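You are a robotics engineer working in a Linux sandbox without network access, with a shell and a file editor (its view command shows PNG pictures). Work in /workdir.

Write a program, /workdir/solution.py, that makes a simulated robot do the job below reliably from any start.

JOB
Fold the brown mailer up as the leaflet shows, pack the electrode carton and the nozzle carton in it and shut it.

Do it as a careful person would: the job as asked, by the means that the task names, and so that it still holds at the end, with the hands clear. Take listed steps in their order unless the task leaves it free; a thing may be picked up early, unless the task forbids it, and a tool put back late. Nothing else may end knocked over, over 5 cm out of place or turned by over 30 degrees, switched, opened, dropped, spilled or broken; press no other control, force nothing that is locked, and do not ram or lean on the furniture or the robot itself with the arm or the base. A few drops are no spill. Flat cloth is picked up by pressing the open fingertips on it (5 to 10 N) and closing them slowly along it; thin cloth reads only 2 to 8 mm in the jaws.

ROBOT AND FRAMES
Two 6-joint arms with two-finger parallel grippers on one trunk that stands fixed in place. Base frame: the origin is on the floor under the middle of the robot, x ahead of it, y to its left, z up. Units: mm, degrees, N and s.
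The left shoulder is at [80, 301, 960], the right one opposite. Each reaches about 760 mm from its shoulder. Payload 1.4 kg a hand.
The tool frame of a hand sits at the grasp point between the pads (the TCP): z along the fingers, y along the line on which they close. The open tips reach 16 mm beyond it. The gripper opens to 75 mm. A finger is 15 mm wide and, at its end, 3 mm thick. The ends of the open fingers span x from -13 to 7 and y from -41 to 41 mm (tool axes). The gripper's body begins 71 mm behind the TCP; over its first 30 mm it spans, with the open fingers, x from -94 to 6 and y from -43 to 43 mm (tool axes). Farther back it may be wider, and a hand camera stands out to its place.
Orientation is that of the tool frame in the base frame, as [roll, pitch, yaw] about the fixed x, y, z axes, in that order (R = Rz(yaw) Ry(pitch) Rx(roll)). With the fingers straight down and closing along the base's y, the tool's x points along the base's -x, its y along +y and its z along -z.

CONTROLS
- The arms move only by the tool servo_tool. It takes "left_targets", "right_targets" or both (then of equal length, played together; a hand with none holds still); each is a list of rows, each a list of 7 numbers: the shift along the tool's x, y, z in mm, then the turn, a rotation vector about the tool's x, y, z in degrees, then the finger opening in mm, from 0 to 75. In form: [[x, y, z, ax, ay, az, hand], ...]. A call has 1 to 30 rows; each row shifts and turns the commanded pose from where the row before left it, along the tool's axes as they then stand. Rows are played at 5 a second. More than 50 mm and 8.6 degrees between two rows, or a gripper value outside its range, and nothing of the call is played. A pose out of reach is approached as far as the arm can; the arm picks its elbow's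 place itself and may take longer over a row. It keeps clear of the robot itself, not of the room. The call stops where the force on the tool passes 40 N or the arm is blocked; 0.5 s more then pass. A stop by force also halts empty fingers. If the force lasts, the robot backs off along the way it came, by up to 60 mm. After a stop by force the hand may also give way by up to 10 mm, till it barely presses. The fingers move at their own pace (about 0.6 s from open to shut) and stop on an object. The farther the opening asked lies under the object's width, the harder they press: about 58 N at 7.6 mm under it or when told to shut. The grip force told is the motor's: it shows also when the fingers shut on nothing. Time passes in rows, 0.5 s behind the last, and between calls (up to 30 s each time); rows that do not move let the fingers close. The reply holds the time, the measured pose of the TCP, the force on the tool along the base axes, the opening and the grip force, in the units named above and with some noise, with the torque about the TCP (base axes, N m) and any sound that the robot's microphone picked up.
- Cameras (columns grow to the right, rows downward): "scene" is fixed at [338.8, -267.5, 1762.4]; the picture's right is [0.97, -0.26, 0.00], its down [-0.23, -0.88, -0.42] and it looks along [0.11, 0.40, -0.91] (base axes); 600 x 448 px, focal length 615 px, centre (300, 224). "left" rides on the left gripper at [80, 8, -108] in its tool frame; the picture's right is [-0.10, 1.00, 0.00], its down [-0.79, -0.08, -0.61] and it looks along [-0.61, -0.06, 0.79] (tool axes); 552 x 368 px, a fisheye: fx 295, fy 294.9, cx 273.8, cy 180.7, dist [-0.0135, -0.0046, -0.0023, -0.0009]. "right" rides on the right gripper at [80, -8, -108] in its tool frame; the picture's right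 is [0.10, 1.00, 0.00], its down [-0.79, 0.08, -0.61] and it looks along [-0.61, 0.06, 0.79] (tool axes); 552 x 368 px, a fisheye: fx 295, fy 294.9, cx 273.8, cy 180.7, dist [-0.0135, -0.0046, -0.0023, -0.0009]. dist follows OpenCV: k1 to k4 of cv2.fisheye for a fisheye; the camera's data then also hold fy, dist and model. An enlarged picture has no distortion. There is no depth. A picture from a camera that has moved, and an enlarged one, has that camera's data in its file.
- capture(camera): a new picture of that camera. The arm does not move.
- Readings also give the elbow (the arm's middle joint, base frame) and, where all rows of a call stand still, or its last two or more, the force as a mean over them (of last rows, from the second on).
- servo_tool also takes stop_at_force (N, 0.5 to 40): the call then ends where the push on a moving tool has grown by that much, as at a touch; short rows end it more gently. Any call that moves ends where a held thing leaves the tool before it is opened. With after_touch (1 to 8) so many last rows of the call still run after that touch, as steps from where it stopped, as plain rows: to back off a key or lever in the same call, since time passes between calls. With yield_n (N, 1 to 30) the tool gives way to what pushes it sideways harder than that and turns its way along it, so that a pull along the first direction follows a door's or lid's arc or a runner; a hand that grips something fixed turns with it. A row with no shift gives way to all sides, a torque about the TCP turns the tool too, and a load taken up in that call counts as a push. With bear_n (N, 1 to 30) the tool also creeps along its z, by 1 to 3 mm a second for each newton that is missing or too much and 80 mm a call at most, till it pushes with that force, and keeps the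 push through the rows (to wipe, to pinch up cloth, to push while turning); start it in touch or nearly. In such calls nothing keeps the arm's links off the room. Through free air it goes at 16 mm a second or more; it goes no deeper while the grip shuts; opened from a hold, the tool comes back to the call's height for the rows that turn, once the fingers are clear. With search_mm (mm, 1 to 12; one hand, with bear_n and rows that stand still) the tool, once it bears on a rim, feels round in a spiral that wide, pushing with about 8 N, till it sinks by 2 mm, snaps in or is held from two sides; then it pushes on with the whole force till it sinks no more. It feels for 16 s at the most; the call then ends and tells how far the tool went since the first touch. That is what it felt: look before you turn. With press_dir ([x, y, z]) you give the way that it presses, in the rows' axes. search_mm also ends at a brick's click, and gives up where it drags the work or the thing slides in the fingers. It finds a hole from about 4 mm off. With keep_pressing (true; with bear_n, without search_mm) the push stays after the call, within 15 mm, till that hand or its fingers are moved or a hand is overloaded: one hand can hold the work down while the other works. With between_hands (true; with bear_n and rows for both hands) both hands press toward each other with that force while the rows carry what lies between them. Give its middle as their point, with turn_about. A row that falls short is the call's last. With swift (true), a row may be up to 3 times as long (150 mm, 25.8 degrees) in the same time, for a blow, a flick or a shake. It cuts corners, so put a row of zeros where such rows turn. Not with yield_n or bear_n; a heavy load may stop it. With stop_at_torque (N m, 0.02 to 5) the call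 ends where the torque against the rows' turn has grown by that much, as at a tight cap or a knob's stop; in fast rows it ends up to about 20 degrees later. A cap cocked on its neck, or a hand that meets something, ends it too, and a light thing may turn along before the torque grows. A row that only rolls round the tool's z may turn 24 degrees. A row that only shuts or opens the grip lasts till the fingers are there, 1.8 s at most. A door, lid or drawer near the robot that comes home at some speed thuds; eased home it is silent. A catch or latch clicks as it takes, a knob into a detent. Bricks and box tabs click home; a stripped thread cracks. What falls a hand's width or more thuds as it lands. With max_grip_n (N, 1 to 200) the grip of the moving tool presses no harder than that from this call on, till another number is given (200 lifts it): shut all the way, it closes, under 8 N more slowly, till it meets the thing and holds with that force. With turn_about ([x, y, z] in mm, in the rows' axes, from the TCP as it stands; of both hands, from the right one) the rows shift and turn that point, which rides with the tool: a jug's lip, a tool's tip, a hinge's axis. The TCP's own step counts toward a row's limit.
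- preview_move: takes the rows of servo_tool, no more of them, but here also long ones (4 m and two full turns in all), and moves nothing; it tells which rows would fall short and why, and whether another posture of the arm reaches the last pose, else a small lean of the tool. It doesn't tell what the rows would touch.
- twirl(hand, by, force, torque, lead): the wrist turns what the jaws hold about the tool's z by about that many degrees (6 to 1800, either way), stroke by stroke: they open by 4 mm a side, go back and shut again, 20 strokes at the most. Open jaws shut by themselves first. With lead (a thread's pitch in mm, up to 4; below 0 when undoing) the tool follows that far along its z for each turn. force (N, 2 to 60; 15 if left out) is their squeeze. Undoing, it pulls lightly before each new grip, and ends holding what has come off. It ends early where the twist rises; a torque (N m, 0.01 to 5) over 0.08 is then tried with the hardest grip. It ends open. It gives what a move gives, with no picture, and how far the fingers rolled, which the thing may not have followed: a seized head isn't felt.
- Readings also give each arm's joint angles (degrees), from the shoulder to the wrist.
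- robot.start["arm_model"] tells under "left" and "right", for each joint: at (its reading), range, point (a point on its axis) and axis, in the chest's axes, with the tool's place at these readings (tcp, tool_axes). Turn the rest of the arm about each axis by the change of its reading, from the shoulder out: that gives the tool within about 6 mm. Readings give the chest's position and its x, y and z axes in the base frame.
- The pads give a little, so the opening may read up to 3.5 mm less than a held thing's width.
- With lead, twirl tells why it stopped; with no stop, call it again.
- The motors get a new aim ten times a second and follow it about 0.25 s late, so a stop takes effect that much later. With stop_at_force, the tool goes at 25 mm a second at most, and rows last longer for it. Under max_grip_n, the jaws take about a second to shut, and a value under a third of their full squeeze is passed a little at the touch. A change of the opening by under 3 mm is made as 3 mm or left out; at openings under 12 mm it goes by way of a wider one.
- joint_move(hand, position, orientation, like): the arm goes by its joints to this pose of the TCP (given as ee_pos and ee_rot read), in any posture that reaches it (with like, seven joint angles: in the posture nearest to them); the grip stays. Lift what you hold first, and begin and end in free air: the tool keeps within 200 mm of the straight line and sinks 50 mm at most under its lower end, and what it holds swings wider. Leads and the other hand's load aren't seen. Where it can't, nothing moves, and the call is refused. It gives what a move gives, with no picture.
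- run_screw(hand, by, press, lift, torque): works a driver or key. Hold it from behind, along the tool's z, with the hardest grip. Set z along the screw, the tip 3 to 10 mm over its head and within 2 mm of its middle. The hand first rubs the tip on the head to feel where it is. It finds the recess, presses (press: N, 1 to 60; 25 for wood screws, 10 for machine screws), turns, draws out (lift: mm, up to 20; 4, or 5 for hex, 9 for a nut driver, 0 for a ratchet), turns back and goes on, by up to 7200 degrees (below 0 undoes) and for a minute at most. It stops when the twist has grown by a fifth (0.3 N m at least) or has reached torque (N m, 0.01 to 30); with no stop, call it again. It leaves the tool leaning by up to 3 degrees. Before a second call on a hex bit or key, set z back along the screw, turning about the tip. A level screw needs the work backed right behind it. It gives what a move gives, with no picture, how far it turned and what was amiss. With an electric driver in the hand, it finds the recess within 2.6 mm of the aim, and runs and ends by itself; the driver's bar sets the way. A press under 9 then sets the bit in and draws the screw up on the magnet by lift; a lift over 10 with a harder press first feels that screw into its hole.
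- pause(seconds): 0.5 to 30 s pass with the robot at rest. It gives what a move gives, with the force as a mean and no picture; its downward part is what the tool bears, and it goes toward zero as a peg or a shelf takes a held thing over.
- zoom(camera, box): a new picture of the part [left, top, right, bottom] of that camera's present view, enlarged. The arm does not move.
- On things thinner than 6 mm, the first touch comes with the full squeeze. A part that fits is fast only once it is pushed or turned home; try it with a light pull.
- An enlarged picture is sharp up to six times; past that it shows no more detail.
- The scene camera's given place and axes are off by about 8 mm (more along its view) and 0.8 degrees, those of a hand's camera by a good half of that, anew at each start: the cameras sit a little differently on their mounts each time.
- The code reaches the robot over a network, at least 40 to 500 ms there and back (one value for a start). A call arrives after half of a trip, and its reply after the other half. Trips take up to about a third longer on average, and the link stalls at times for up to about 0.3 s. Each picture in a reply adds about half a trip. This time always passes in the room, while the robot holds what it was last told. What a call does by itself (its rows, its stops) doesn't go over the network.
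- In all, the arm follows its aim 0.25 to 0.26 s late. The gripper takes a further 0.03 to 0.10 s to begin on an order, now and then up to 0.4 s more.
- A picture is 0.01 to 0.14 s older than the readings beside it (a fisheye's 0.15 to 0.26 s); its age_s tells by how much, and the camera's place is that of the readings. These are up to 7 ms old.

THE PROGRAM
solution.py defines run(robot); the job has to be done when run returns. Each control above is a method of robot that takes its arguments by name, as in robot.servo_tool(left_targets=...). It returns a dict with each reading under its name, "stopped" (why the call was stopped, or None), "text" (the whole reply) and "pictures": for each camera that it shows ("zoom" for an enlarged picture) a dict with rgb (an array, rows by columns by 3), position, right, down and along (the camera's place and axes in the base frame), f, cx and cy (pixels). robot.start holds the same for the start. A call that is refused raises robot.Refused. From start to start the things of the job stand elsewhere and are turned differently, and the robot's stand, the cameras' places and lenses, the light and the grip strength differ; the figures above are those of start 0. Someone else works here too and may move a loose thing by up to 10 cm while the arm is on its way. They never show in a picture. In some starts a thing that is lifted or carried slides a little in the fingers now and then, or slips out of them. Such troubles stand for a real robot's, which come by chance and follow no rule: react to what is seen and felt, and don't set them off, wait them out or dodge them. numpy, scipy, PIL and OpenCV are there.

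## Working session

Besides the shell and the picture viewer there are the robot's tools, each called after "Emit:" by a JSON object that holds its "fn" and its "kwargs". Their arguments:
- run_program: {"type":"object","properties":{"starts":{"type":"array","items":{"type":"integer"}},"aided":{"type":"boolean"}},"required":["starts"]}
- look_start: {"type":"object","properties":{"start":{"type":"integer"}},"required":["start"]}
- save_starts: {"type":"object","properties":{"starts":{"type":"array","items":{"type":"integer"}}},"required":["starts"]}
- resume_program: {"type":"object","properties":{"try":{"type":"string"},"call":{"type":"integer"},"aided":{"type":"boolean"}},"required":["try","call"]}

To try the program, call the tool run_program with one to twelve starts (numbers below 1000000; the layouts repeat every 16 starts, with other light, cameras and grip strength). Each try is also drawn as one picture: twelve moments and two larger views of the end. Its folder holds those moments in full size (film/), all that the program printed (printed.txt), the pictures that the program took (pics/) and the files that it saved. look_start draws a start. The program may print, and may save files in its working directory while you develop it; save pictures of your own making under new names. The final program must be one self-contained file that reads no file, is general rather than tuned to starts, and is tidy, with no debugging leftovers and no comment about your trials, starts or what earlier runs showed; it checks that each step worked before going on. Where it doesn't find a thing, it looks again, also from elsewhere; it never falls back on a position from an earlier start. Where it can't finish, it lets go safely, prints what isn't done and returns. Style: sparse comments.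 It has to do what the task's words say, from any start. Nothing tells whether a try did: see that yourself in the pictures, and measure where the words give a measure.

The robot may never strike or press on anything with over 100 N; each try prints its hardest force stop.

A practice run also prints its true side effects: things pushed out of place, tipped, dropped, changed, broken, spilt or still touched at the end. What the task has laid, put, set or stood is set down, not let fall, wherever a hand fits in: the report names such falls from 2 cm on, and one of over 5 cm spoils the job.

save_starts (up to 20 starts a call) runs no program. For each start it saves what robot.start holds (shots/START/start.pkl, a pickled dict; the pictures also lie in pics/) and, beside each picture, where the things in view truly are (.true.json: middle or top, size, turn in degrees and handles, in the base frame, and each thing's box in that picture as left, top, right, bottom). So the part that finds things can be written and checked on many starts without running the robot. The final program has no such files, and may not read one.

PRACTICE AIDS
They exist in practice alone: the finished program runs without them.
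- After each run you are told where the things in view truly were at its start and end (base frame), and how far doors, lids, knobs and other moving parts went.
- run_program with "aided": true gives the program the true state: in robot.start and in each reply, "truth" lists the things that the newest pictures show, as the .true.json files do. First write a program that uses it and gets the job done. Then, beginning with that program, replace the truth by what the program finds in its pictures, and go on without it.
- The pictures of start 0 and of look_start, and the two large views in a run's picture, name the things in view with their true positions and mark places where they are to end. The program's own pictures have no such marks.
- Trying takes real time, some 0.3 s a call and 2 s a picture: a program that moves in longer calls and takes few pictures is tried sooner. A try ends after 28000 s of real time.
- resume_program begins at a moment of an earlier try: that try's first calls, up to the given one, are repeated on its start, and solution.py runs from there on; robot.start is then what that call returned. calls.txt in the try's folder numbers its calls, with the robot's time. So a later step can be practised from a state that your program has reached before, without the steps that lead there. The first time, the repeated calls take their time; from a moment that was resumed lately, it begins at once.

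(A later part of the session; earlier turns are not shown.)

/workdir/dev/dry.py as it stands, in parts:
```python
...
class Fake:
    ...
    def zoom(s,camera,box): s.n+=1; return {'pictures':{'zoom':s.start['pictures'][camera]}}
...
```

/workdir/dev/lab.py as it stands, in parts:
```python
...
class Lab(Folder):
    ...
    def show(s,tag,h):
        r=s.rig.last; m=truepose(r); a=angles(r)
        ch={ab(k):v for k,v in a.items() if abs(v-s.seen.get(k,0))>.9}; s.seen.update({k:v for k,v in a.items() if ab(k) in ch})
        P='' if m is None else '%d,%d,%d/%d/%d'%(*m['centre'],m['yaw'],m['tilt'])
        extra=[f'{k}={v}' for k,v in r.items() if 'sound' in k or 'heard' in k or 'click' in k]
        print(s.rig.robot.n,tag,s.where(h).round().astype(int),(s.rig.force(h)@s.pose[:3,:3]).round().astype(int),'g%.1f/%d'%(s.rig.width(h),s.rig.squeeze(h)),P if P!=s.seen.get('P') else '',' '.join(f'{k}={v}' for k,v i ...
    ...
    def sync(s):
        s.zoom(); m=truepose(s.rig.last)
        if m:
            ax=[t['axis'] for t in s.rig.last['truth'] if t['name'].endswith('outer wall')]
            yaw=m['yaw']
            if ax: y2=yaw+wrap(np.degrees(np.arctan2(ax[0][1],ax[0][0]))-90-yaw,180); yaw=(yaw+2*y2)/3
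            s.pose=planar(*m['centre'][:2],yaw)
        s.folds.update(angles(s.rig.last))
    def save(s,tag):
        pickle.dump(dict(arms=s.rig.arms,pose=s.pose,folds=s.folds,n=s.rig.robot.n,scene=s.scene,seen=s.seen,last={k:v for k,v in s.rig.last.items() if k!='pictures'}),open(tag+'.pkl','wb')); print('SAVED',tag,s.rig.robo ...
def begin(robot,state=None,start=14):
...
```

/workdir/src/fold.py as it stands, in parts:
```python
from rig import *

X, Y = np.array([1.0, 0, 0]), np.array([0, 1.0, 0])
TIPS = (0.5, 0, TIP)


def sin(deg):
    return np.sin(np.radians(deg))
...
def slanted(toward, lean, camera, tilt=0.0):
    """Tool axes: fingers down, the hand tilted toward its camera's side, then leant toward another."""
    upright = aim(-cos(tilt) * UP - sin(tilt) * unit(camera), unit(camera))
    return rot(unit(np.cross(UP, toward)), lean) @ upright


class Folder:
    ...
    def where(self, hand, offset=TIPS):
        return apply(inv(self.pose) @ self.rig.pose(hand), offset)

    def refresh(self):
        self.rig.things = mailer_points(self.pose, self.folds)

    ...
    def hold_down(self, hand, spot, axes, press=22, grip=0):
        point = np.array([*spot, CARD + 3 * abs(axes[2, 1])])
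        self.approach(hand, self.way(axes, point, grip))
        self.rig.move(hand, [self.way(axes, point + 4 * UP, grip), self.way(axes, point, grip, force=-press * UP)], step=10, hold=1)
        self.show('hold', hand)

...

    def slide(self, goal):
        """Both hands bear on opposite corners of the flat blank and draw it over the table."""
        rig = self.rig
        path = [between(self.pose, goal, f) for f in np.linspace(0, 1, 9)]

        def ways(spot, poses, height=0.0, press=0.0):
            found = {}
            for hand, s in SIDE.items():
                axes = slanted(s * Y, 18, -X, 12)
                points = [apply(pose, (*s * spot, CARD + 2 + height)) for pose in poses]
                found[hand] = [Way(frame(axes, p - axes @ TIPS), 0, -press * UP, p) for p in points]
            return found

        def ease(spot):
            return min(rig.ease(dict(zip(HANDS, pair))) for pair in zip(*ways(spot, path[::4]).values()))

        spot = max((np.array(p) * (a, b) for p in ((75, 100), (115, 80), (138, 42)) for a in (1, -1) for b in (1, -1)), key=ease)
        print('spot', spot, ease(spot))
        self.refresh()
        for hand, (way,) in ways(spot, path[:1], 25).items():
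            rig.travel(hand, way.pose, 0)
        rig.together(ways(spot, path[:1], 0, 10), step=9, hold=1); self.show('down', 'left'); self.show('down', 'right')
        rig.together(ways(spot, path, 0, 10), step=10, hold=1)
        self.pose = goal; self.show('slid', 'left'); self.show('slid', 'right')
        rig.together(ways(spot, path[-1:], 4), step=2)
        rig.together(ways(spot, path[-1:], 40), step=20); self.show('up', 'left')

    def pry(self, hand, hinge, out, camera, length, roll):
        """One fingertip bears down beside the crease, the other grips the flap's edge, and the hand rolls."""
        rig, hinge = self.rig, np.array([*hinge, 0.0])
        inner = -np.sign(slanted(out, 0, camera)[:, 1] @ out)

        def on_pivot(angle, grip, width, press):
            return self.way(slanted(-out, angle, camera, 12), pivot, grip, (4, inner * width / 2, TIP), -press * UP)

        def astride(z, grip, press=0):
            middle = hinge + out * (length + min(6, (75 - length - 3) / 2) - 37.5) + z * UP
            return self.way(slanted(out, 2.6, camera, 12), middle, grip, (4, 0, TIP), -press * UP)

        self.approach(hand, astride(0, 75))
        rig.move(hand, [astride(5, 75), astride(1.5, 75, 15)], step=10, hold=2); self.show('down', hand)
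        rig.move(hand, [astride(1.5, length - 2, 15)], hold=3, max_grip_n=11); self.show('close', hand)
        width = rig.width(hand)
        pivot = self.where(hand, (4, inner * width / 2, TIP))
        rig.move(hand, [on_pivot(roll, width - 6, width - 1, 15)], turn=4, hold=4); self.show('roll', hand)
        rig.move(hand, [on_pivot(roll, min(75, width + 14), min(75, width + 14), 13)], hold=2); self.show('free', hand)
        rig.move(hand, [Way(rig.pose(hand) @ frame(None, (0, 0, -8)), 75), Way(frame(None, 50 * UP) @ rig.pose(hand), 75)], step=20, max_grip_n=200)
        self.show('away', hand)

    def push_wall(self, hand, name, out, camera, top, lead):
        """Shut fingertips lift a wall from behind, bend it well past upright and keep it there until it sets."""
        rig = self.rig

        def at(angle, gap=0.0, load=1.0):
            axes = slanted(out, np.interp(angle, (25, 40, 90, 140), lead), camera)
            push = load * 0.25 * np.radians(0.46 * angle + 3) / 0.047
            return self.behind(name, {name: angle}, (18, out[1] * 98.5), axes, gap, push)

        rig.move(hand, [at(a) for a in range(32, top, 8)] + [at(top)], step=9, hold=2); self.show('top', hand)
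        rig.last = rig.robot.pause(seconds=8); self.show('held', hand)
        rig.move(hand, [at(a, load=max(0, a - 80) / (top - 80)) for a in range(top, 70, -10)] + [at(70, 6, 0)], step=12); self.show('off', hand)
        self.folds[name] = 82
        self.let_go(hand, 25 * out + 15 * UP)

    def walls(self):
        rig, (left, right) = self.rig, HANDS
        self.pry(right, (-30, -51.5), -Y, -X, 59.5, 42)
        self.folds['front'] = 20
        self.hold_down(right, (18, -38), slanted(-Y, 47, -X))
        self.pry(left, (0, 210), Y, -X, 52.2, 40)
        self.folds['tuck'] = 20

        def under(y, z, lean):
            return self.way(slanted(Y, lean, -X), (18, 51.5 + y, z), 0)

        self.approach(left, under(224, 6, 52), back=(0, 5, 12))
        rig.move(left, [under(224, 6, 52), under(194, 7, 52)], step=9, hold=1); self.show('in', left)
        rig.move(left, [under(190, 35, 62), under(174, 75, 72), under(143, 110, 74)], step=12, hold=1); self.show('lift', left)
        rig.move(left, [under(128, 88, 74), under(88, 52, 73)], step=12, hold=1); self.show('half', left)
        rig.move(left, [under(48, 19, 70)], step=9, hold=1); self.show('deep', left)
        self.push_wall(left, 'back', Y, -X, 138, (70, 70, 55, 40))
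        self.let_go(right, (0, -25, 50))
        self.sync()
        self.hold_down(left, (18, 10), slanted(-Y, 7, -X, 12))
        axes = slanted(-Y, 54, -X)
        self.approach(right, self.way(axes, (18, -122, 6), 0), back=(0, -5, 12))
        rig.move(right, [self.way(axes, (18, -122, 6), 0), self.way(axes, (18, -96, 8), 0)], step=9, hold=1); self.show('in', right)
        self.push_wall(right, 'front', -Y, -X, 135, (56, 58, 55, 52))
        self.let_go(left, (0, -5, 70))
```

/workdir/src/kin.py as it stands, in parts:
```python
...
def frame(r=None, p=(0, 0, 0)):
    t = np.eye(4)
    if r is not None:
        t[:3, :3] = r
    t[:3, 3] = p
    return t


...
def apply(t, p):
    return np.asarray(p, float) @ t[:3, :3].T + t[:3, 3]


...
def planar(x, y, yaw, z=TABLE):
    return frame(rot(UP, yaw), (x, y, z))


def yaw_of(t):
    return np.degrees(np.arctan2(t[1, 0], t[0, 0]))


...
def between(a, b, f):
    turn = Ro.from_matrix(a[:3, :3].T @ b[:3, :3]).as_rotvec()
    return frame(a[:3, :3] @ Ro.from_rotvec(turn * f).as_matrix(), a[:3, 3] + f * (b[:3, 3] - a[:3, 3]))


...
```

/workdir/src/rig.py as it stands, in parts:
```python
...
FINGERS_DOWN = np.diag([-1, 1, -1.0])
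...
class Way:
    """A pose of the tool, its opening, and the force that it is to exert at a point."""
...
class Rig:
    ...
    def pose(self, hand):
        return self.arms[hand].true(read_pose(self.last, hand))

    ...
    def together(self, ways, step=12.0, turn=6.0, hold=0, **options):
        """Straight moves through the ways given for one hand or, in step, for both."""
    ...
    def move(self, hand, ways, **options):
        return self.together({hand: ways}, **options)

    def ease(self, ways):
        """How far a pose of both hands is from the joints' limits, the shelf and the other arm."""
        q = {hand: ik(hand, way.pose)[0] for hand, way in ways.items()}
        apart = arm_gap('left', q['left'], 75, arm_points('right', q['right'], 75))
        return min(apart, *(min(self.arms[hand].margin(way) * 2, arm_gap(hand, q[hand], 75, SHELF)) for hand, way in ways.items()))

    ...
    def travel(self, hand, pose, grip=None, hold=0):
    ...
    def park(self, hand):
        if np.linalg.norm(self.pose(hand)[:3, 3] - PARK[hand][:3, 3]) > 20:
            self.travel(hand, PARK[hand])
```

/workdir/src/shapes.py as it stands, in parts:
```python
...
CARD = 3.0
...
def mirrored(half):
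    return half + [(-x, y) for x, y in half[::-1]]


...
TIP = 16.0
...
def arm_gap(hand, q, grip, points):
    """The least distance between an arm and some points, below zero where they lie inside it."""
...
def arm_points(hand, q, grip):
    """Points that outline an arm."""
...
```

View /workdir/start0/pics/000_scene.png

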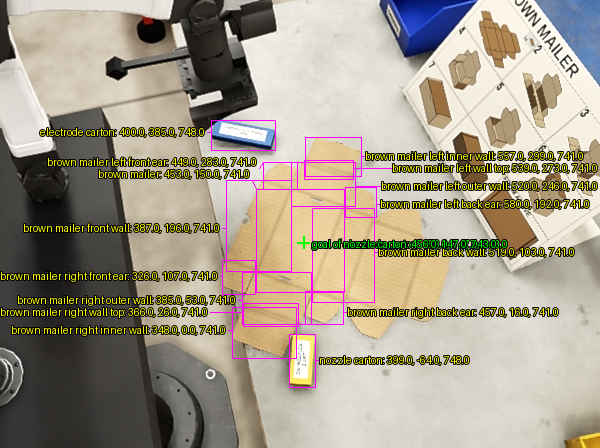

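View /workdir/v/leaf.png

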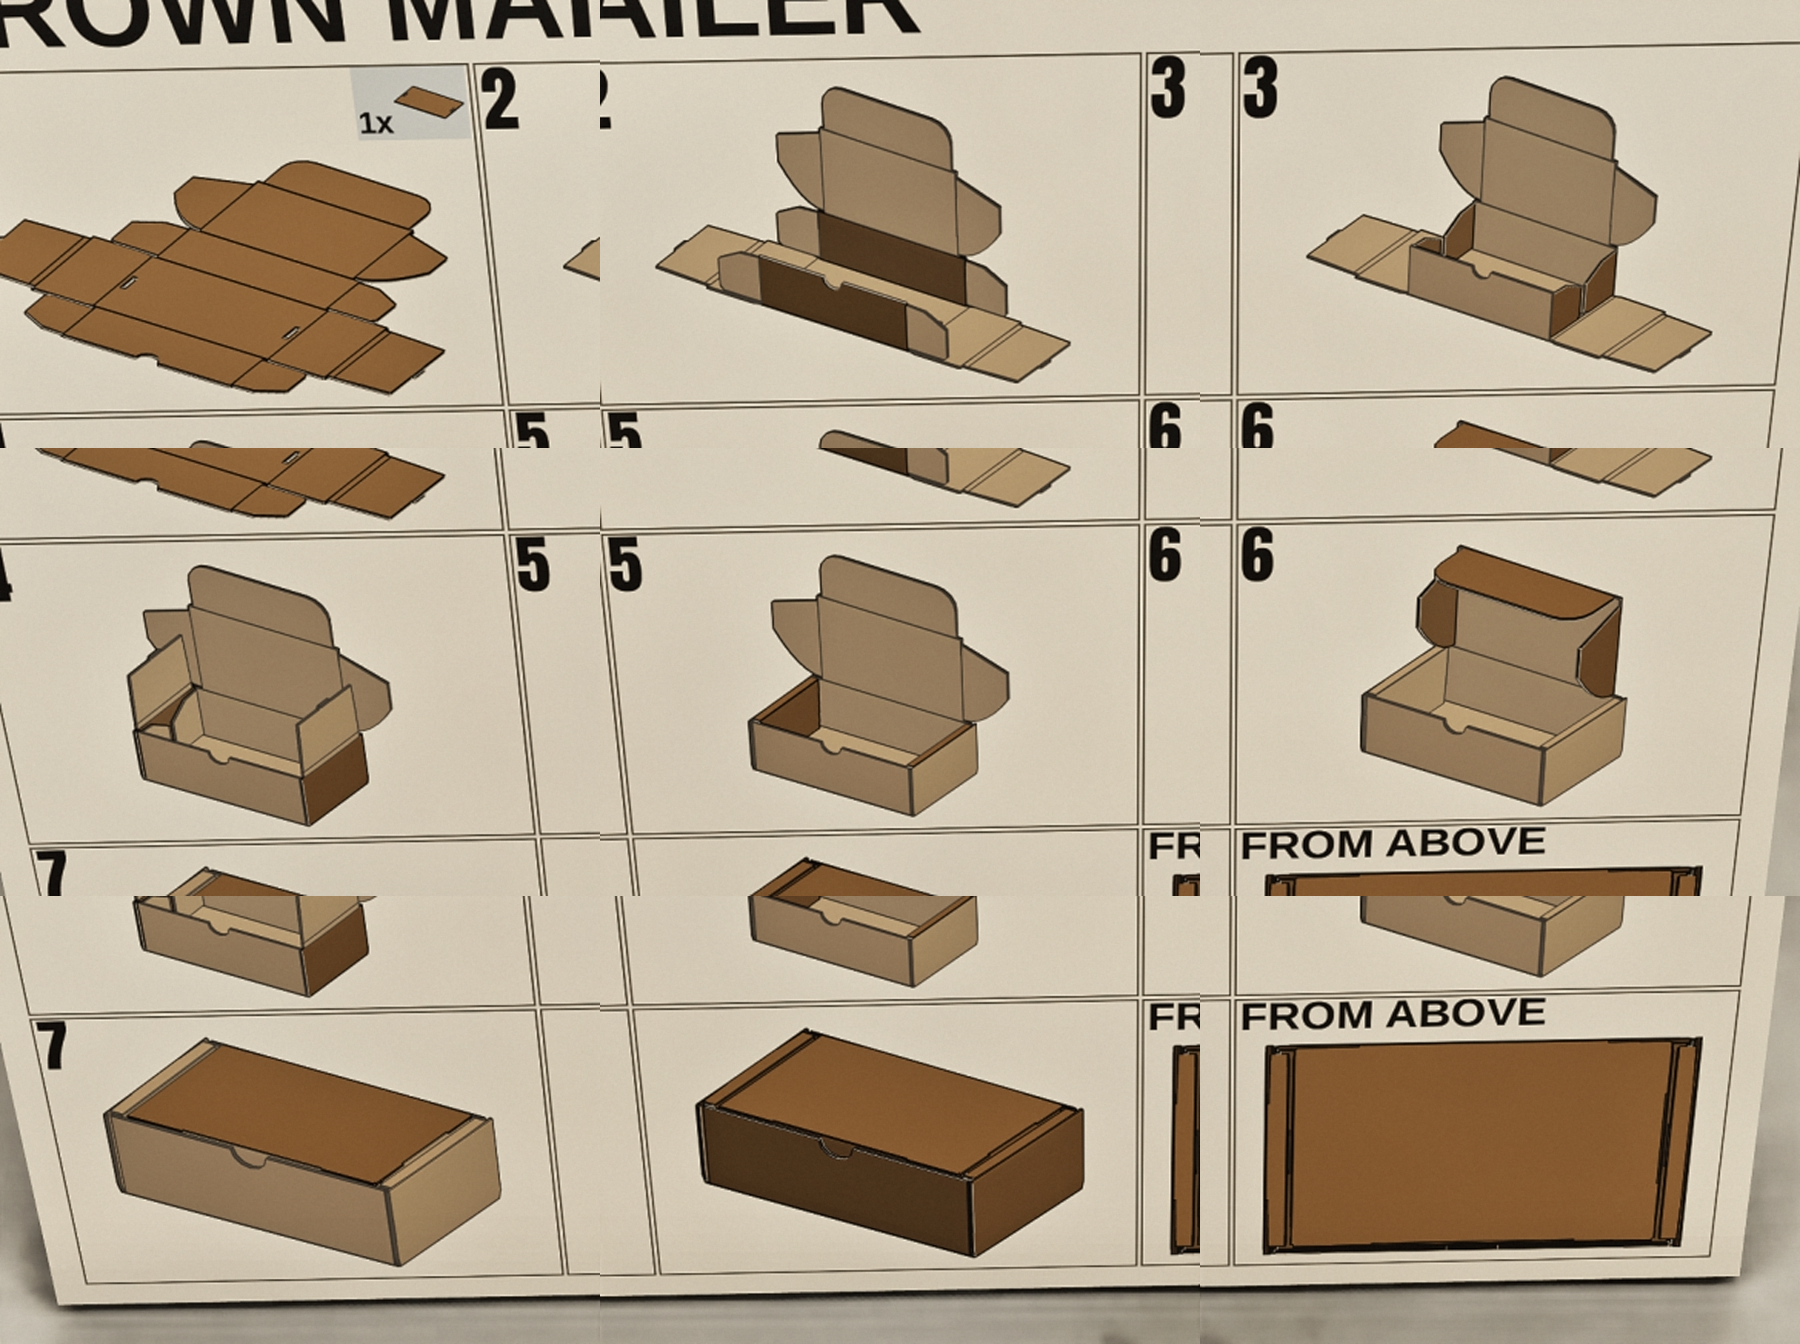

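```bash
cd /workdir && python3 - <<'E'
s=open('src/fold.py').read()
a=s.index('    def slide(self, goal):'); b=s.index('    def pry(')
new='''    def slide(self, goal, edge):
        """Both hands bear on the flat blank, far apart, and draw it over the table."""
        rig = self.rig
        path = [between(self.pose, goal, f) for f in np.linspace(0, 1, 9)]

        def ways(spot, axes, poses, height=0.0, press=0.0):
            points = [apply(pose, (*spot, CARD + 1 + height)) for pose in poses]
            return [Way(frame(axes, p - axes @ TIPS), 0, -press * UP, p) for p in points]

        def choices(hand):
            for spot in DRAG_SPOTS:
                if min(apply(pose, (*spot, 0))[0] for pose in path) > edge + 25:
                    options = [slanted(SIDE[hand] * Y, 15, -X, tilt) for tilt in (-18, -5, 12)]
                    ease, best = max((min(rig.ease({hand: way}) for way in ways(spot, axes, path[::4])), i)
                                     for i, axes in enumerate(options))
                    if ease > 20:
                        yield spot, options[best], np.array([apply(pose, (*spot, 0))[1] for pose in path])

        pairs = [(min((left[2] - right[2]).min(), 170) - 0.2 * abs(np.linalg.norm(left[0] - right[0]) - 230)
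                  - 0.15 * np.linalg.norm(left[0] + right[0]), left, right)
                 for left, right in itertools.product(*map(choices, HANDS))]
        score, *pair = max(pairs, key=lambda p: p[0], default=(0, None, None))
        if score < 90:
            return False

        def both(*args):
            return {hand: ways(spot, axes, *args) for hand, (spot, axes, _) in zip(HANDS, pair)}

        print('spots', pair[0][0], pair[1][0], score)
        self.refresh()
        for hand, (way,) in both(path[:1], 25).items():
            rig.travel(hand, way.pose, 0)
        rig.together(both(path[:1], 0, 10), step=9, hold=1); self.show('down', 'left'); self.show('down', 'right')
        rig.together(both(path, 0, 10), step=10, hold=1)
        self.pose = goal; self.show('slid', 'left'); self.show('slid', 'right')
        rig.together({hand: [Way(frame(None, z * UP) @ rig.pose(hand), 0) for z in (-2, 5, 40)] for hand in HANDS}, step=12)
        self.show('up', 'left')
        return True

'''
s=s[:a]+new+s[b:]
s=s.replace("from rig import *\n","from rig import *\nimport itertools\n",1)
s=s.replace("TIPS = (0.5, 0, TIP)\n","""TIPS = (0.5, 0, TIP)
DRAG_SPOTS = np.array(mirrored([(55, -85), (108, -75), (60, 0), (118, -30), (118, 30), (185, 0), (108, 75), (55, 80),
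                                (55, 135), (55, 185)]), float)
""")
open('src/fold.py','w').write(s)
s=open('src/rig.py').read()
s=s.replace("""        apart = arm_gap('left', q['left'], 75, arm_points('right', q['right'], 75))
""","""        apart = arm_gap('left', q['left'], 75, arm_points('right', q['right'], 75)) if len(q) > 1 else np.inf
""")
open('src/rig.py','w').write(s)
E
cat > solution.py <<'E'
import sys; sys.path.insert(0,'/workdir/dev')
from lab import *
def run(robot):
    J=begin(robot); rig=J.rig; L,R=HANDS
    print(J.slide(planar(375,10,-43),215)); J.sync(); J.show('A',R); print(J.slide(planar(365,-40,0),215)); rig.park(L); J.sync(); J.show('A',R); J.save('poseA')
    J.walls(); J.sync(); J.save('walls')
E
python3 dev/dry.py 14
```

```text
spots [-118.   30.] [118. -30.] 167.29845998328184
4 down [-118   30    4] [0 0 0] g0.0/0  
4 down [118 -30   4] [0 0 0] g0.0/0  
5 slid [-118   30    4] [0 0 0] g0.0/0  
5 slid [118 -30   4] [0 0 0] g0.0/0  
6 up [-118   30   44] [0 0 0] g0.0/0  
True
7 A [118 -30  44] [0 0 0] g0.0/0  
spots [-55. 135.] [ 55. -85.] 159.30650449500462
10 down [-55 135   4] [0 0 0] g0.0/0  
10 down [ 55 -85   4] [0 0 0] g0.0/0  
11 slid [-55 135   4] [0 0 0] g0.0/0  
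11 slid [ 55 -85   4] [0 0 0] g0.0/0  
12 up [-55 135  44] [0 0 0] g0.0/0  
True
14 A [ 55 -85  44] [0 0 0] g0.0/0  
SAVED poseA 14
16 down [-27 -80   2] [0 0 0] g75.0/0  
17 close [-27 -80   2] [0 0 0] g61.5/0  
18 roll [-27 -71  24] [0 0 0] g59.5/0  
19 free [-27 -76  29] [0 0 0] g75.0/0  
20 away [-27 -76  79] [0 0 0] g75.0/0  
22 hold [ 18 -38   5] [0 0 0] g0.0/0  
24 down [  3 231   2] [0 0 0] g75.0/0  
25 close [  3 231   2] [0 0 0] g54.2/0  
26 roll [  3 224  20] [0 0 0] g52.2/0  
27 free [  3 229  25] [0 0 0] g68.2/0  
28 away [  3 229  75] [0 0 0] g75.0/0  
30 in [ 18 246   7] [0 0 0] g0.0/0  
31 lift [ 18 195 110] [0 0 0] g0.0/0  
32 half [ 18 140  52] [0 0 0] g0.0/0  
33 deep [18 99 19] [0 0 0] g0.0/0  
34 top [18 18 34] [0 0 0] g0.0/0  
35 held [18 18 34] [0 0 0] g0.0/0  
36 off [18 77 42] [0 0 0] g0.0/0  
41 hold [18 10  3] [0 0 0] g0.0/0  
43 in [ 18 -96   8] [0 0 0] g0.0/0  
DRY: {'other': 6}
44 top [ 18 -20  36] [0 0 0] g0.0/0  
45 held [ 18 -20  36] [0 0 0] g0.0/0  
DRY: {'other': 6}
46 off [ 18 -77  42] [0 0 0] g0.0/0  
SAVED walls 49
calls 49 time 113 cpu 4
```

Emit:
{"fn": "resume_program", "kwargs": {"try": "006_start14", "call": 1, "aided": true}}

```text
start 14: the program crashed; ended at 44 s after 18 calls; force stops 0; side effects: sp box is still touched; sp box front is still touched; picture: runs/028_start14/film.png
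truly, at the start (base frame, mm): brown mailer middle [374.0, 60.0, 741.0], turned -86.0 degrees; electrode carton middle [340.0, 415.0, 748.0], turned 61.0 degrees; brown mailer inside top [378.0, 61.0, 743.0], turned -86.0 degrees; nozzle carton middle [440.0, -198.0, 748.0], turned 62.0 degrees; brown mailer left wall top middle [362.0, 211.0, 741.0], turned to -0.0 degrees (shut 90.0, open 0.0); brown mailer left outer wall middle [365.0, 178.0, 741.0], turned to -0.0 degrees (shut 90.0, open 0.0); brown mailer right front ear middle [303.0, -53.0, 741.0], turned to -0.0 degrees (shut 90.0, open 0.0); brown mailer left inner wall middle [360.0, 243.0, 741.0], turned to -0.0 degrees (shut 90.0, open 0.0); brown mailer left front ear middle [286.0, 161.0, 741.0], turned to -0.0 degrees (shut 90.0, open 0.0); brown mailer left back ear middle [445.0, 174.0, 741.0], turned to 0.0 degrees (shut 90.0, open 0.0); brown mailer front wall middle [293.0, 54.0, 741.0], turned to 0.0 degrees (shut 90.0, open 0.0); brown mailer right outer wall middle [383.0, -57.0, 741.0], turned to -0.0 degrees (shut 90.0, open 0.0); brown mailer right wall top middle [385.0, -90.0, 741.0], turned to -0.0 degrees (shut 90.0, open 0.0); brown mailer right inner wall middle [388.0, -122.0, 741.0], turned to -0.0 degrees (shut 90.0, open 0.0); brown mailer back wall middle [455.0, 67.0, 741.0], turned to -0.0 degrees (shut 90.0, open 0.0); brown mailer left lid wing middle [526.0, 171.0, 741.0], turned to 0.0 degrees (shut 90.0, open 0.0)
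truly, at the end (base frame, mm): brown mailer middle [351.0, -47.0, 742.0], turned -19.0 degrees; electrode carton middle [340.0, 415.0, 748.0], turned 61.0 degrees; brown mailer inside top [352.0, -44.0, 743.0], turned -19.0 degrees; nozzle carton middle [459.0, -219.0, 748.0], turned 27.0 degrees; brown mailer front wall middle [325.0, -122.0, 750.0], turned to 16.7 degrees (shut 90.0, open 0.0); brown mailer left front ear middle [224.0, -86.0, 750.0], turned to 0.2 degrees (shut 90.0, open 0.0); brown mailer left outer wall middle [239.0, -9.0, 742.0], turned to 0.1 degrees (shut 90.0, open 0.0); brown mailer right front ear middle [427.0, -157.0, 750.0], turned to 0.1 degrees (shut 90.0, open 0.0); brown mailer left wall top middle [208.0, 2.0, 742.0], turned to 0.7 degrees (shut 90.0, open 0.0); brown mailer back wall middle [377.0, 29.0, 742.0], turned to -0.0 degrees (shut 90.0, open 0.0); brown mailer right outer wall middle [462.0, -86.0, 742.0], turned to 0.1 degrees (shut 90.0, open 0.0); brown mailer left inner wall middle [178.0, 13.0, 742.0], turned to -0.0 degrees (shut 90.0, open 0.0); brown mailer left back ear middle [275.0, 63.0, 742.0], turned to 0.3 degrees (shut 90.0, open 0.0); brown mailer right wall top middle [493.0, -97.0, 742.0], turned to 0.5 degrees (shut 90.0, open 0.0); brown mailer right back ear middle [478.0, -7.0, 742.0], turned to 0.2 degrees (shut 90.0, open 0.0); brown mailer right inner wall middle [524.0, -107.0, 742.0], turned to -0.1 degrees (shut 90.0, open 0.0)
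truly, parts that move: brown mailer left wall top turns from 90 (shut) to 0 (open) degrees: -0 at the start, -0 to 1.2 on the way, 0.7 at the end; brown mailer left outer wall turns from 90 (shut) to 0 (open) degrees: -0 at the start, -0.1 to 0.1 on the way, 0.1 at the end; brown mailer right front ear turns from 90 (shut) to 0 (open) degrees: -0 at the start, -0 to 0.1 on the way, 0.1 at the end; brown mailer left inner wall turns from 90 (shut) to 0 (open) degrees: -0 at the start, -0 to -0 on the way, -0 at the end; brown mailer left front ear turns from 90 (shut) to 0 (open) degrees: -0 at the start, -0 to 0.2 on the way, 0.2 at the end; brown mailer left back ear turns from 90 (shut) to 0 (open) degrees: 0 at the start, 0 to 0.3 on the way, 0.3 at the end; brown mailer front wall turns from 90 (shut) to 0 (open) degrees: 0 at the start, 0 to 43.8 on the way, 16.7 at the end; brown mailer right outer wall turns from 90 (shut) to 0 (open) degrees: -0 at the start, -0.1 to 0.1 on the way, 0.1 at the end
spots [-118.   30.] [118. -30.] 167.29845998328184
4 down [-119   30    3] [0 1 9] g0.0/45 374,60,741/-86/0 
4 down [124 -36   3] [ 2 -1 14] g0.0/45  
5 slid [-114   66    1] [-1 15 29] g0.0/45 372,26,741/-64/0 Ltop=1.2
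5 slid [ 96 -66   2] [-2 -8 14] g0.0/45  
6 up [-113   67   42] [-2 -1  0] g0.0/45 371,25,742/-63/0 
True
7 A [126 -32  44] [ 1  1 -1] g0.0/45  
spots [-55. 135.] [ 55. -85.] 159.30650449500462
10 down [-56 134   2] [0 2 9] g0.0/45  
10 down [ 59 -86   3] [ 1 -2  8] g0.0/45  
11 slid [-33 137   2] [ 7  7 19] g0.0/45 353,-44,742/-20/0 
11 slid [ 41 -93   3] [-4 -2  6] g0.0/45  
12 up [-33 136  42] [0 0 0] g0.0/45 352,-44,742/-19/0 
True
14 A [ 81 -65  44] [0 0 0] g0.0/45  
SAVED poseA 14
16 down [-29 -84   2] [ 0  2 18] g74.5/0  
17 close [-30 -86   2] [ 0 -2 20] g59.1/10 351,-48,742/-19/0 
18 roll [-30 -78  23] [ 0  0 15] g54.5/8 351,-47,741/-19/0 front=43.8
19 free [-29 -85  29] [ 1  4 12] g72.9/0 351,-47,742/-19/0 front=16.7
Traceback (most recent call last):
  File "solution.py", line 6, in run
    J.walls(); J.sync(); J.save('walls')
    ~~~~~~~^^
  File "/workdir/src/fold.py", line 138, in walls
    self.pry(right, (-30, -51.5), -Y, -X, 59.5, 42)
    ~~~~~~~~^^^^^^^^^^^^^^^^^^^^^^^^^^^^^^^^^^^^^^^
  File "/workdir/src/fold.py", line 118, in pry
    rig.move(hand, [Way(rig.pose(hand) @ frame(None, (0, 0, -8)), 75), Way(frame(None, 50 * UP) @ rig.pose(hand), 75)], step=20, max_grip_n=200)
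    ~~~~~~~~^^^^^^^^^^^^^^^^^^^^^^^^^^^^^^^^^^^^^^^^^^^^^^^^^^^^^^^^^^^^^^^^^^^^^^^^^^^^^^^^^^^^^^^^^^^^^^^^^^^^^^^^^^^^^^^^^^^^^^^^^^^^^^^^^^^^
  File "/workdir/src/rig.py", line 104, in move
    return self.together({hand: ways}, **options)
           ~~~~~~~~~~~~~^^^^^^^^^^^^^^^^^^^^^^^^^
  File "/workdir/src/rig.py", line 95, in together
    raise Trouble(f'the {hand} hand cannot reach {way.pose[:3, 3].round()}')
rig.Trouble: the right hand cannot reach [ 297. -103.  831.]
```

```bash
cd /workdir && python3 - <<'E'
s=open('src/fold.py').read()
s=s.replace("""            points = [apply(pose, (*spot, CARD + 1 + height)) for pose in poses]
            return [Way(frame(axes, p - axes @ TIPS), 0, -press * UP, p) for p in points]
""","""            points = np.array([apply(pose, (*spot, CARD + 1 + height)) for pose in poses])
            steps = np.diff(points, axis=0, prepend=points[:1])
            drag = 0.6 * steps / (np.linalg.norm(steps, axis=1, keepdims=True) + 0.3)
            return [Way(frame(axes, p - axes @ TIPS), 0, press * (d - UP), p) for p, d in zip(points, drag)]
""")
s=s.replace("slanted(SIDE[hand] * Y, 15, -X, tilt)","slanted(SIDE[hand] * Y, 10, -X, tilt)")
s=s.replace("both(path[:1], 0, 10)","both(path[:1], 0, 8)").replace("both(path, 0, 10)","both(path, 0, 8)")
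s=s.replace("""    def slide(self""","""    def shift(self, hand, start, goal):
        rig = self.rig
        def ways(turn):
            return [Way(p @ frame(rot(UP, turn) @ FINGERS_DOWN, (0, 0, TIP + 5)), 58) for p in (start, goal)]
        pick, place = max(map(ways, (0, 180)), key=lambda w: min(rig.ease({hand: v}) for v in w))
        def up(way, z, grip):
            return Way(frame(None, z * UP) @ way.pose, grip)
        self.refresh()
        rig.travel(hand, up(pick, 40, 0).pose, 62)
        rig.move(hand, [up(pick, 0, 62)], hold=1); self.show('at', hand)
        rig.move(hand, [up(pick, 0, 0)], hold=4, max_grip_n=20); self.show('grip', hand)
        rig.move(hand, [up(pick, 35, 0), up(place, 35, 0), up(place, 1, 0)], step=25, hold=1); self.show('put', hand)
        rig.move(hand, [up(place, 1, 60)], hold=2, max_grip_n=200)
        rig.move(hand, [up(place, 50, 60)], step=25)

    def slide(self""")
open('src/fold.py','w').write(s)
E
cat > solution.py <<'E'
import sys; sys.path.insert(0,'/workdir/dev')
from lab import *
def run(robot):
    J=begin(robot); rig=J.rig; L,R=HANDS
    J.shift(R,planar(440,-198,62),planar(400,-375,0))
    J.slide(planar(375,10,-43),215); J.sync(); J.slide(planar(365,-40,0),215); J.sync()
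    if abs(yaw_of(J.pose))>4: J.slide(planar(365,-40,0),215); J.sync()
    rig.park(L); J.sync(); J.show('A',R); J.save('poseA')
    J.walls(); J.sync(); J.save('walls')
E
python3 dev/dry.py 14 | head -12
```

```text
3 at [263  46   5] [0 0 0] g66.0/0  
4 grip [263  46   5] [0 0 0] g0.0/0  
5 put [436  -8   6] [0 0 0] g0.0/0  
spots [-118.   30.] [118. -30.] 167.29845998328184
10 down [-118   30    4] [0 0 0] g0.0/0  
10 down [118 -30   4] [0 0 0] g0.0/0  
11 slid [-118   30    4] [0 0 0] g0.0/0  
11 slid [118 -30   4] [0 0 0] g0.0/0  
12 up [-118   30   44] [0 0 0] g0.0/0  
spots [-55. 135.] [ 55. -85.] 159.30650449500462
16 down [-55 135   4] [0 0 0] g0.0/0  
16 down [ 55 -85   4] [0 0 0] g0.0/0  
```

Emit:
{"fn": "resume_program", "kwargs": {"try": "006_start14", "call": 1, "aided": true}}

```text
start 14: the program ran to its end; ended at 156 s after 61 calls; force stops 0; side effects: none; picture: runs/029_start14/film.png
truly, at the start (base frame, mm): brown mailer middle [374.0, 60.0, 741.0], turned -86.0 degrees; electrode carton middle [340.0, 415.0, 748.0], turned 61.0 degrees; brown mailer inside top [378.0, 61.0, 743.0], turned -86.0 degrees; nozzle carton middle [440.0, -198.0, 748.0], turned 62.0 degrees; brown mailer left wall top middle [362.0, 211.0, 741.0], turned to -0.0 degrees (shut 90.0, open 0.0); brown mailer left outer wall middle [365.0, 178.0, 741.0], turned to -0.0 degrees (shut 90.0, open 0.0); brown mailer right front ear middle [303.0, -53.0, 741.0], turned to -0.0 degrees (shut 90.0, open 0.0); brown mailer left inner wall middle [360.0, 243.0, 741.0], turned to -0.0 degrees (shut 90.0, open 0.0); brown mailer left front ear middle [286.0, 161.0, 741.0], turned to -0.0 degrees (shut 90.0, open 0.0); brown mailer left back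 ear middle [445.0, 174.0, 741.0], turned to 0.0 degrees (shut 90.0, open 0.0); brown mailer front wall middle [293.0, 54.0, 741.0], turned to 0.0 degrees (shut 90.0, open 0.0); brown mailer right outer wall middle [383.0, -57.0, 741.0], turned to -0.0 degrees (shut 90.0, open 0.0); brown mailer right wall top middle [385.0, -90.0, 741.0], turned to -0.0 degrees (shut 90.0, open 0.0); brown mailer right inner wall middle [388.0, -122.0, 741.0], turned to -0.0 degrees (shut 90.0, open 0.0); brown mailer back wall middle [455.0, 67.0, 741.0], turned to -0.0 degrees (shut 90.0, open 0.0); brown mailer left lid wing middle [526.0, 171.0, 741.0], turned to 0.0 degrees (shut 90.0, open 0.0)
truly, at the end (base frame, mm): brown mailer middle [363.0, -43.0, 741.0], turned -9.0 degrees; electrode carton middle [340.0, 415.0, 748.0], turned 61.0 degrees; brown mailer inside top [363.0, -39.0, 743.0], turned -9.0 degrees; nozzle carton middle [401.0, -374.0, 748.0], turned 0.0 degrees; brown mailer front wall middle [354.0, -99.0, 770.0], turned to 79.5 degrees (shut 90.0, open 0.0); brown mailer back wall middle [374.0, 32.0, 759.0], turned to 36.8 degrees (shut 90.0, open 0.0); brown mailer right front ear middle [460.0, -115.0, 769.0], turned to -1.0 degrees (shut 90.0, open 0.0); brown mailer lid middle [381.0, 79.0, 820.0], turned to 23.5 degrees (shut 90.0, open 0.0); brown mailer right back ear middle [480.0, 14.0, 758.0], turned to -1.3 degrees (shut 90.0, open 0.0); brown mailer right outer wall middle [479.0, -61.0, 742.0], turned to 0.1 degrees (shut 90.0, open 0.0); brown mailer left front ear middle [248.0, -83.0, 769.0], turned to -1.0 degrees (shut 90.0, open 0.0); brown mailer right lid wing middle [479.0, 65.0, 820.0], turned to -0.9 degrees (shut 90.0, open 0.0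); brown mailer left back ear middle [268.0, 47.0, 758.0], turned to -1.3 degrees (shut 90.0, open 0.0); brown mailer left outer wall middle [246.0, -25.0, 742.0], turned to 0.1 degrees (shut 90.0, open 0.0); brown mailer tuck flap middle [386.0, 107.0, 889.0], turned to 23.1 degrees (shut 90.0, open 0.0); brown mailer left lid wing middle [284.0, 94.0, 820.0], turned to 0.2 degrees (shut 90.0, open 0.0)
truly, parts that move: brown mailer left wall top turns from 90 (shut) to 0 (open) degrees: -0 at the start, -0 to 0.4 on the way, 0.2 at the end; brown mailer left outer wall turns from 90 (shut) to 0 (open) degrees: -0 at the start, -0 to 1.8 on the way, 0.1 at the end; brown mailer right front ear turns from 90 (shut) to 0 (open) degrees: -0 at the start, -1 to 0.2 on the way, -1 at the end; brown mailer left inner wall turns from 90 (shut) to 0 (open) degrees: -0 at the start, -0 to -0 on the way, -0 at the end; brown mailer left front ear turns from 90 (shut) to 0 (open) degrees: -0 at the start, -1 to 0.1 on the way, -1 at the end; brown mailer left back ear turns from 90 (shut) to 0 (open) degrees: 0 at the start, -1.4 to 0.2 on the way, -1.3 at the end; brown mailer front wall turns from 90 (shut) to 0 (open) degrees: 0 at the start, 0 to 134.8 on the way, 79.5 at the end; brown mailer right outer wall turns from 90 (shut) to 0 (open) degrees: -0 at the start, -0 to 2.2 on the way, 0.1 at the end

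5 put [436  -7   8] [ 0 -1  1] g35.6/16  
spots [-118.   30.] [118. -30.] 167.29845998328184
10 down [-118   30    3] [-1 -2  7] g0.0/44  
10 down [122 -34   3] [ 3 -2  8] g0.0/39  
11 slid [-121   29    5] [1 5 8] g0.0/45 374,16,741/-47/0 
11 slid [123 -32   4] [-2 -3  2] g0.0/39  
12 up [-121   29   46] [ 1 -1 -1] g0.0/45 374,16,742/-46/0 
spots [-55. 135.] [ 55. -85.] 159.30650449500462
16 down [-56 136   3] [0 2 9] g0.0/45 374,16,741/-46/0 
16 down [ 56 -91   3] [-1 -3  9] g0.0/39  
17 slid [-49 138   4] [ 7  4 16] g0.0/45 362,-38,741/-10/0 
17 slid [ 56 -92   3] [-4 -2  6] g0.0/40  
18 up [-49 138  46] [ 3 -1 -2] g0.0/45 362,-38,742/-10/0 
spots [ 55. 135.] [-55. -85.] 159.30650449500462
22 down [ 47 136   3] [-2  0 12] g0.0/45 362,-38,741/-10/0 
22 down [-49 -83   4] [ 3 -1 11] g0.0/39  
23 slid [ 59 129   4] [ 4 -2  9] g0.0/44 364,-40,741/-8/0 
23 slid [-54 -83   5] [-4  2  5] g0.0/39  
24 up [ 59 128  45] [ 0  0 -1] g0.0/44 364,-40,742/-8/0 
27 A [-39 -87  46] [ 0  1 -1] g0.0/39  
SAVED poseA 27
29 down [-28 -82   2] [ 0  1 17] g74.8/0  
30 close [-29 -83   1] [ 0 -3 17] g61.6/13 363,-44,741/-8/0 
31 roll [-29 -76  22] [ 0  0 13] g55.4/0 363,-41,742/-8/0 front=9.7
32 free [-28 -83  30] [ 1  4 12] g74.5/0  
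33 away [-28 -81  80] [ 0  0 -1] g75.1/0 365,-39,742/-8/0 
35 hold [ 17 -41   0] [ 1 -5 21] g0.0/41 365,-38,741/-8/0 
37 down [ -2 231   1] [ 1 -2 19] g74.5/0  
38 close [ -2 232   1] [ 1  2 19] g63.7/8  
39 roll [ -1 224  23] [ 0  0 15] g57.2/0  tuck=51.7
40 free [ -1 230  30] [ 1 -4 13] g74.2/0  tuck=22.7
41 away [  0 230  81] [ 0 -1 -2] g75.1/0  
43 in [ 17 245   7] [ 1  3 -1] g0.0/45 364,-37,741/-8/0 tuck=24.8
44 lift [ 17 195 108] [ 3  3 -2] g0.0/45 364,-38,751/-8/11 tuck=26.5 front=11.5 lid=10.1 Router=2.0 back=12.5 Louter=1.8
45 half [ 18 139  53] [ 2  4 -2] g0.0/45 364,-37,742/-8/0 lid=39.4 tuck=23.4 back=13.7 Router=0.9 Louter=0.8
46 deep [ 20 100  16] [-1  3  0] g0.0/45 364,-38,743/-8/2 back=15.9 lid=28.9
47 top [16 47 13] [-2 18  2] g0.0/44 364,-39,746/-8/6 back=70.4 front=14.0 Rbe=-1.3 lid=23.7 Router=2.1 Lbe=-1.4
48 held [16 47 13] [-1 17  2] g0.0/45 363,-40,746/-8/5 
49 off [18 77 40] [-2  0  0] g0.0/45 363,-38,748/-8/7 back=41.8
54 hold [12 12  1] [ 0 -1 28] g0.0/45 363,-43,741/-9/0 back=36.9 Router=0.5
56 in [ 19 -99   7] [ 1 -6 -2] g0.0/42  front=18.9
57 top [ 19 -20  35] [-1 -4  4] g0.0/42  front=134.6
58 held [ 19 -20  35] [-1 -4  3] g0.0/42  Rfe=-1.0 Lfe=-1.0
59 off [ 20 -75  46] [-1  0  1] g0.0/42  front=79.5
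SAVED walls 62
```

```bash
cd /workdir && sed -n '1,3p;25,30p' runs/029_start14/calls.txt | cut -c1-150; ls runs/029_start14 runs/029_start14/film
```

```text
1 2.8 s servo_tool
2 5.7 s servo_tool
3 7.3 s servo_tool
25 51.5 s zoom
26 54.7 s servo_tool
27 54.9 s zoom
28 56.7 s servo_tool
29 58.5 s servo_tool
30 64.8 s servo_tool
runs/029_start14:
calls.txt
film
film.png
pics
poseA.pkl
printed.txt
solution.py
walls.pkl

runs/029_start14/film:
00_0s.png
01_11s.png
02_23s.png
03_35s.png
04_49s.png
05_65s.png
06_77s.png
07_94s.png
08_106s.png
09_121s.png
10_142s.png
11_156s.png
```

View /workdir/runs/029_start14/film.png

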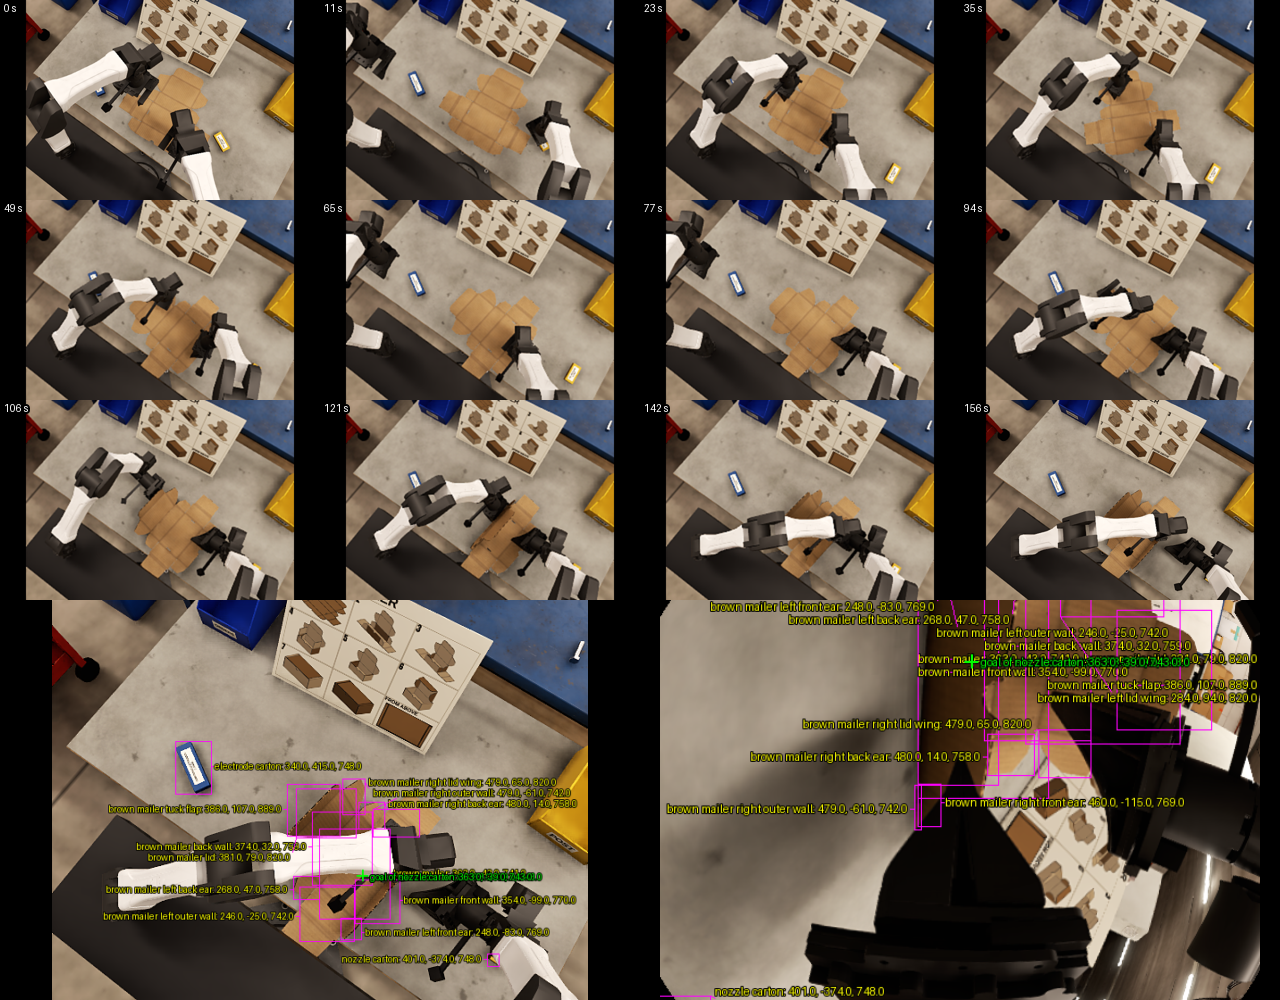

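```bash
cd /workdir && python3 - <<'E'
s=open('src/fold.py').read()
s=s.replace("self.hold_down(right, (18, -38), slanted(-Y, 47, -X))","self.hold_down(right, (18, -21), slanted(-Y, 50, -X), 24)")
s=s.replace("slanted(out, 2.6, camera, 12)","slanted(out, 2.0, camera, 12)")
s=s.replace("""        rig.move(hand, [at(a) for a in range(32, top, 8)] + [at(top)], step=9, hold=2); self.show('top', hand)
""","""        rig.move(hand, [at(a) for a in range(32, 65, 8)], step=9); self.show('64', hand)
        rig.move(hand, [at(a) for a in range(72, 105, 8)], step=9); self.show('104', hand)
        rig.move(hand, [at(a) for a in range(112, top, 8)] + [at(top)], step=9, hold=2); self.show('top', hand); self.zoom()
""")
s=s.replace("""        rig.together(both(path, 0, 8), step=10, hold=1)
""","""        for hand, choice in zip(HANDS, pair):
            choice[0] = self.where(hand)[:2]
        rig.together(both(path, 0, 8), step=10, hold=1)
        last = {hand: track[-1] for hand, track in both(path, 0, 8).items()}
        rig.settle(last, (1, 1, 0))
""")
s=s.replace("yield spot, options[best], np.array([apply(pose, (*spot, 0))[1] for pose in path])","yield [spot, options[best], np.array([apply(pose, (*spot, 0))[1] for pose in path])]")
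open('src/fold.py','w').write(s)
s=open('src/rig.py').read()
s=s.replace("""    def ease(self""","""    def settle(self, ways, axes=(1, 1, 1), within=2.0, tries=3):
        \"\"\"Makes up for the joints' friction until the hands' working points are where these ways put them.\"\"\"
        extra = {hand: np.zeros(3) for hand in ways}
        for _ in range(tries):
            errors = {hand: (way.at - apply(self.pose(hand) @ inv(way.pose), way.at)) * axes for hand, way in ways.items()}
            if max(map(np.linalg.norm, errors.values())) < within:
                break
            for hand in ways:
                extra[hand] += np.clip(0.8 * errors[hand], -10, 10)
            self.together({hand: [Way(frame(None, extra[hand]) @ way.pose, way.grip, way.force, way.at + extra[hand])]
                           for hand, way in ways.items()}, hold=1)
        return extra

    def ease(self""")
open('src/rig.py','w').write(s)
E
cat > solution.py <<'E'
import sys; sys.path.insert(0,'/workdir/dev')
from lab import *
def run(robot):
    J=begin(robot,'/workdir/runs/029_start14/poseA.pkl'); rig=J.rig; L,R=HANDS
    J.slide(planar(365,-40,0),215)
    rig.park(L); J.sync(); J.show('A',R); J.save('poseA')
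    J.walls(); J.sync(); J.save('walls')
E
python3 dev/dry.py 14 | grep -B1 -A1 DRY
```

```text
59 off [18 77 42] [0 0 0] g0.0/0  
DRY: {'other': 14}
64 hold [18 10  3] [0 0 0] g0.0/0  
--
67 64 [ 18 -76  42] [0 0 0] g0.0/0  
DRY: {'other': 17}
68 104 [ 18 -43  48] [0 0 0] g0.0/0  
DRY: {'other': 5}
69 top [ 18 -20  36] [0 0 0] g0.0/0  
71 held [ 18 -20  36] [0 0 0] g0.0/0  
DRY: {'other': 5}
72 off [ 18 -77  42] [0 0 0] g0.0/0  
```

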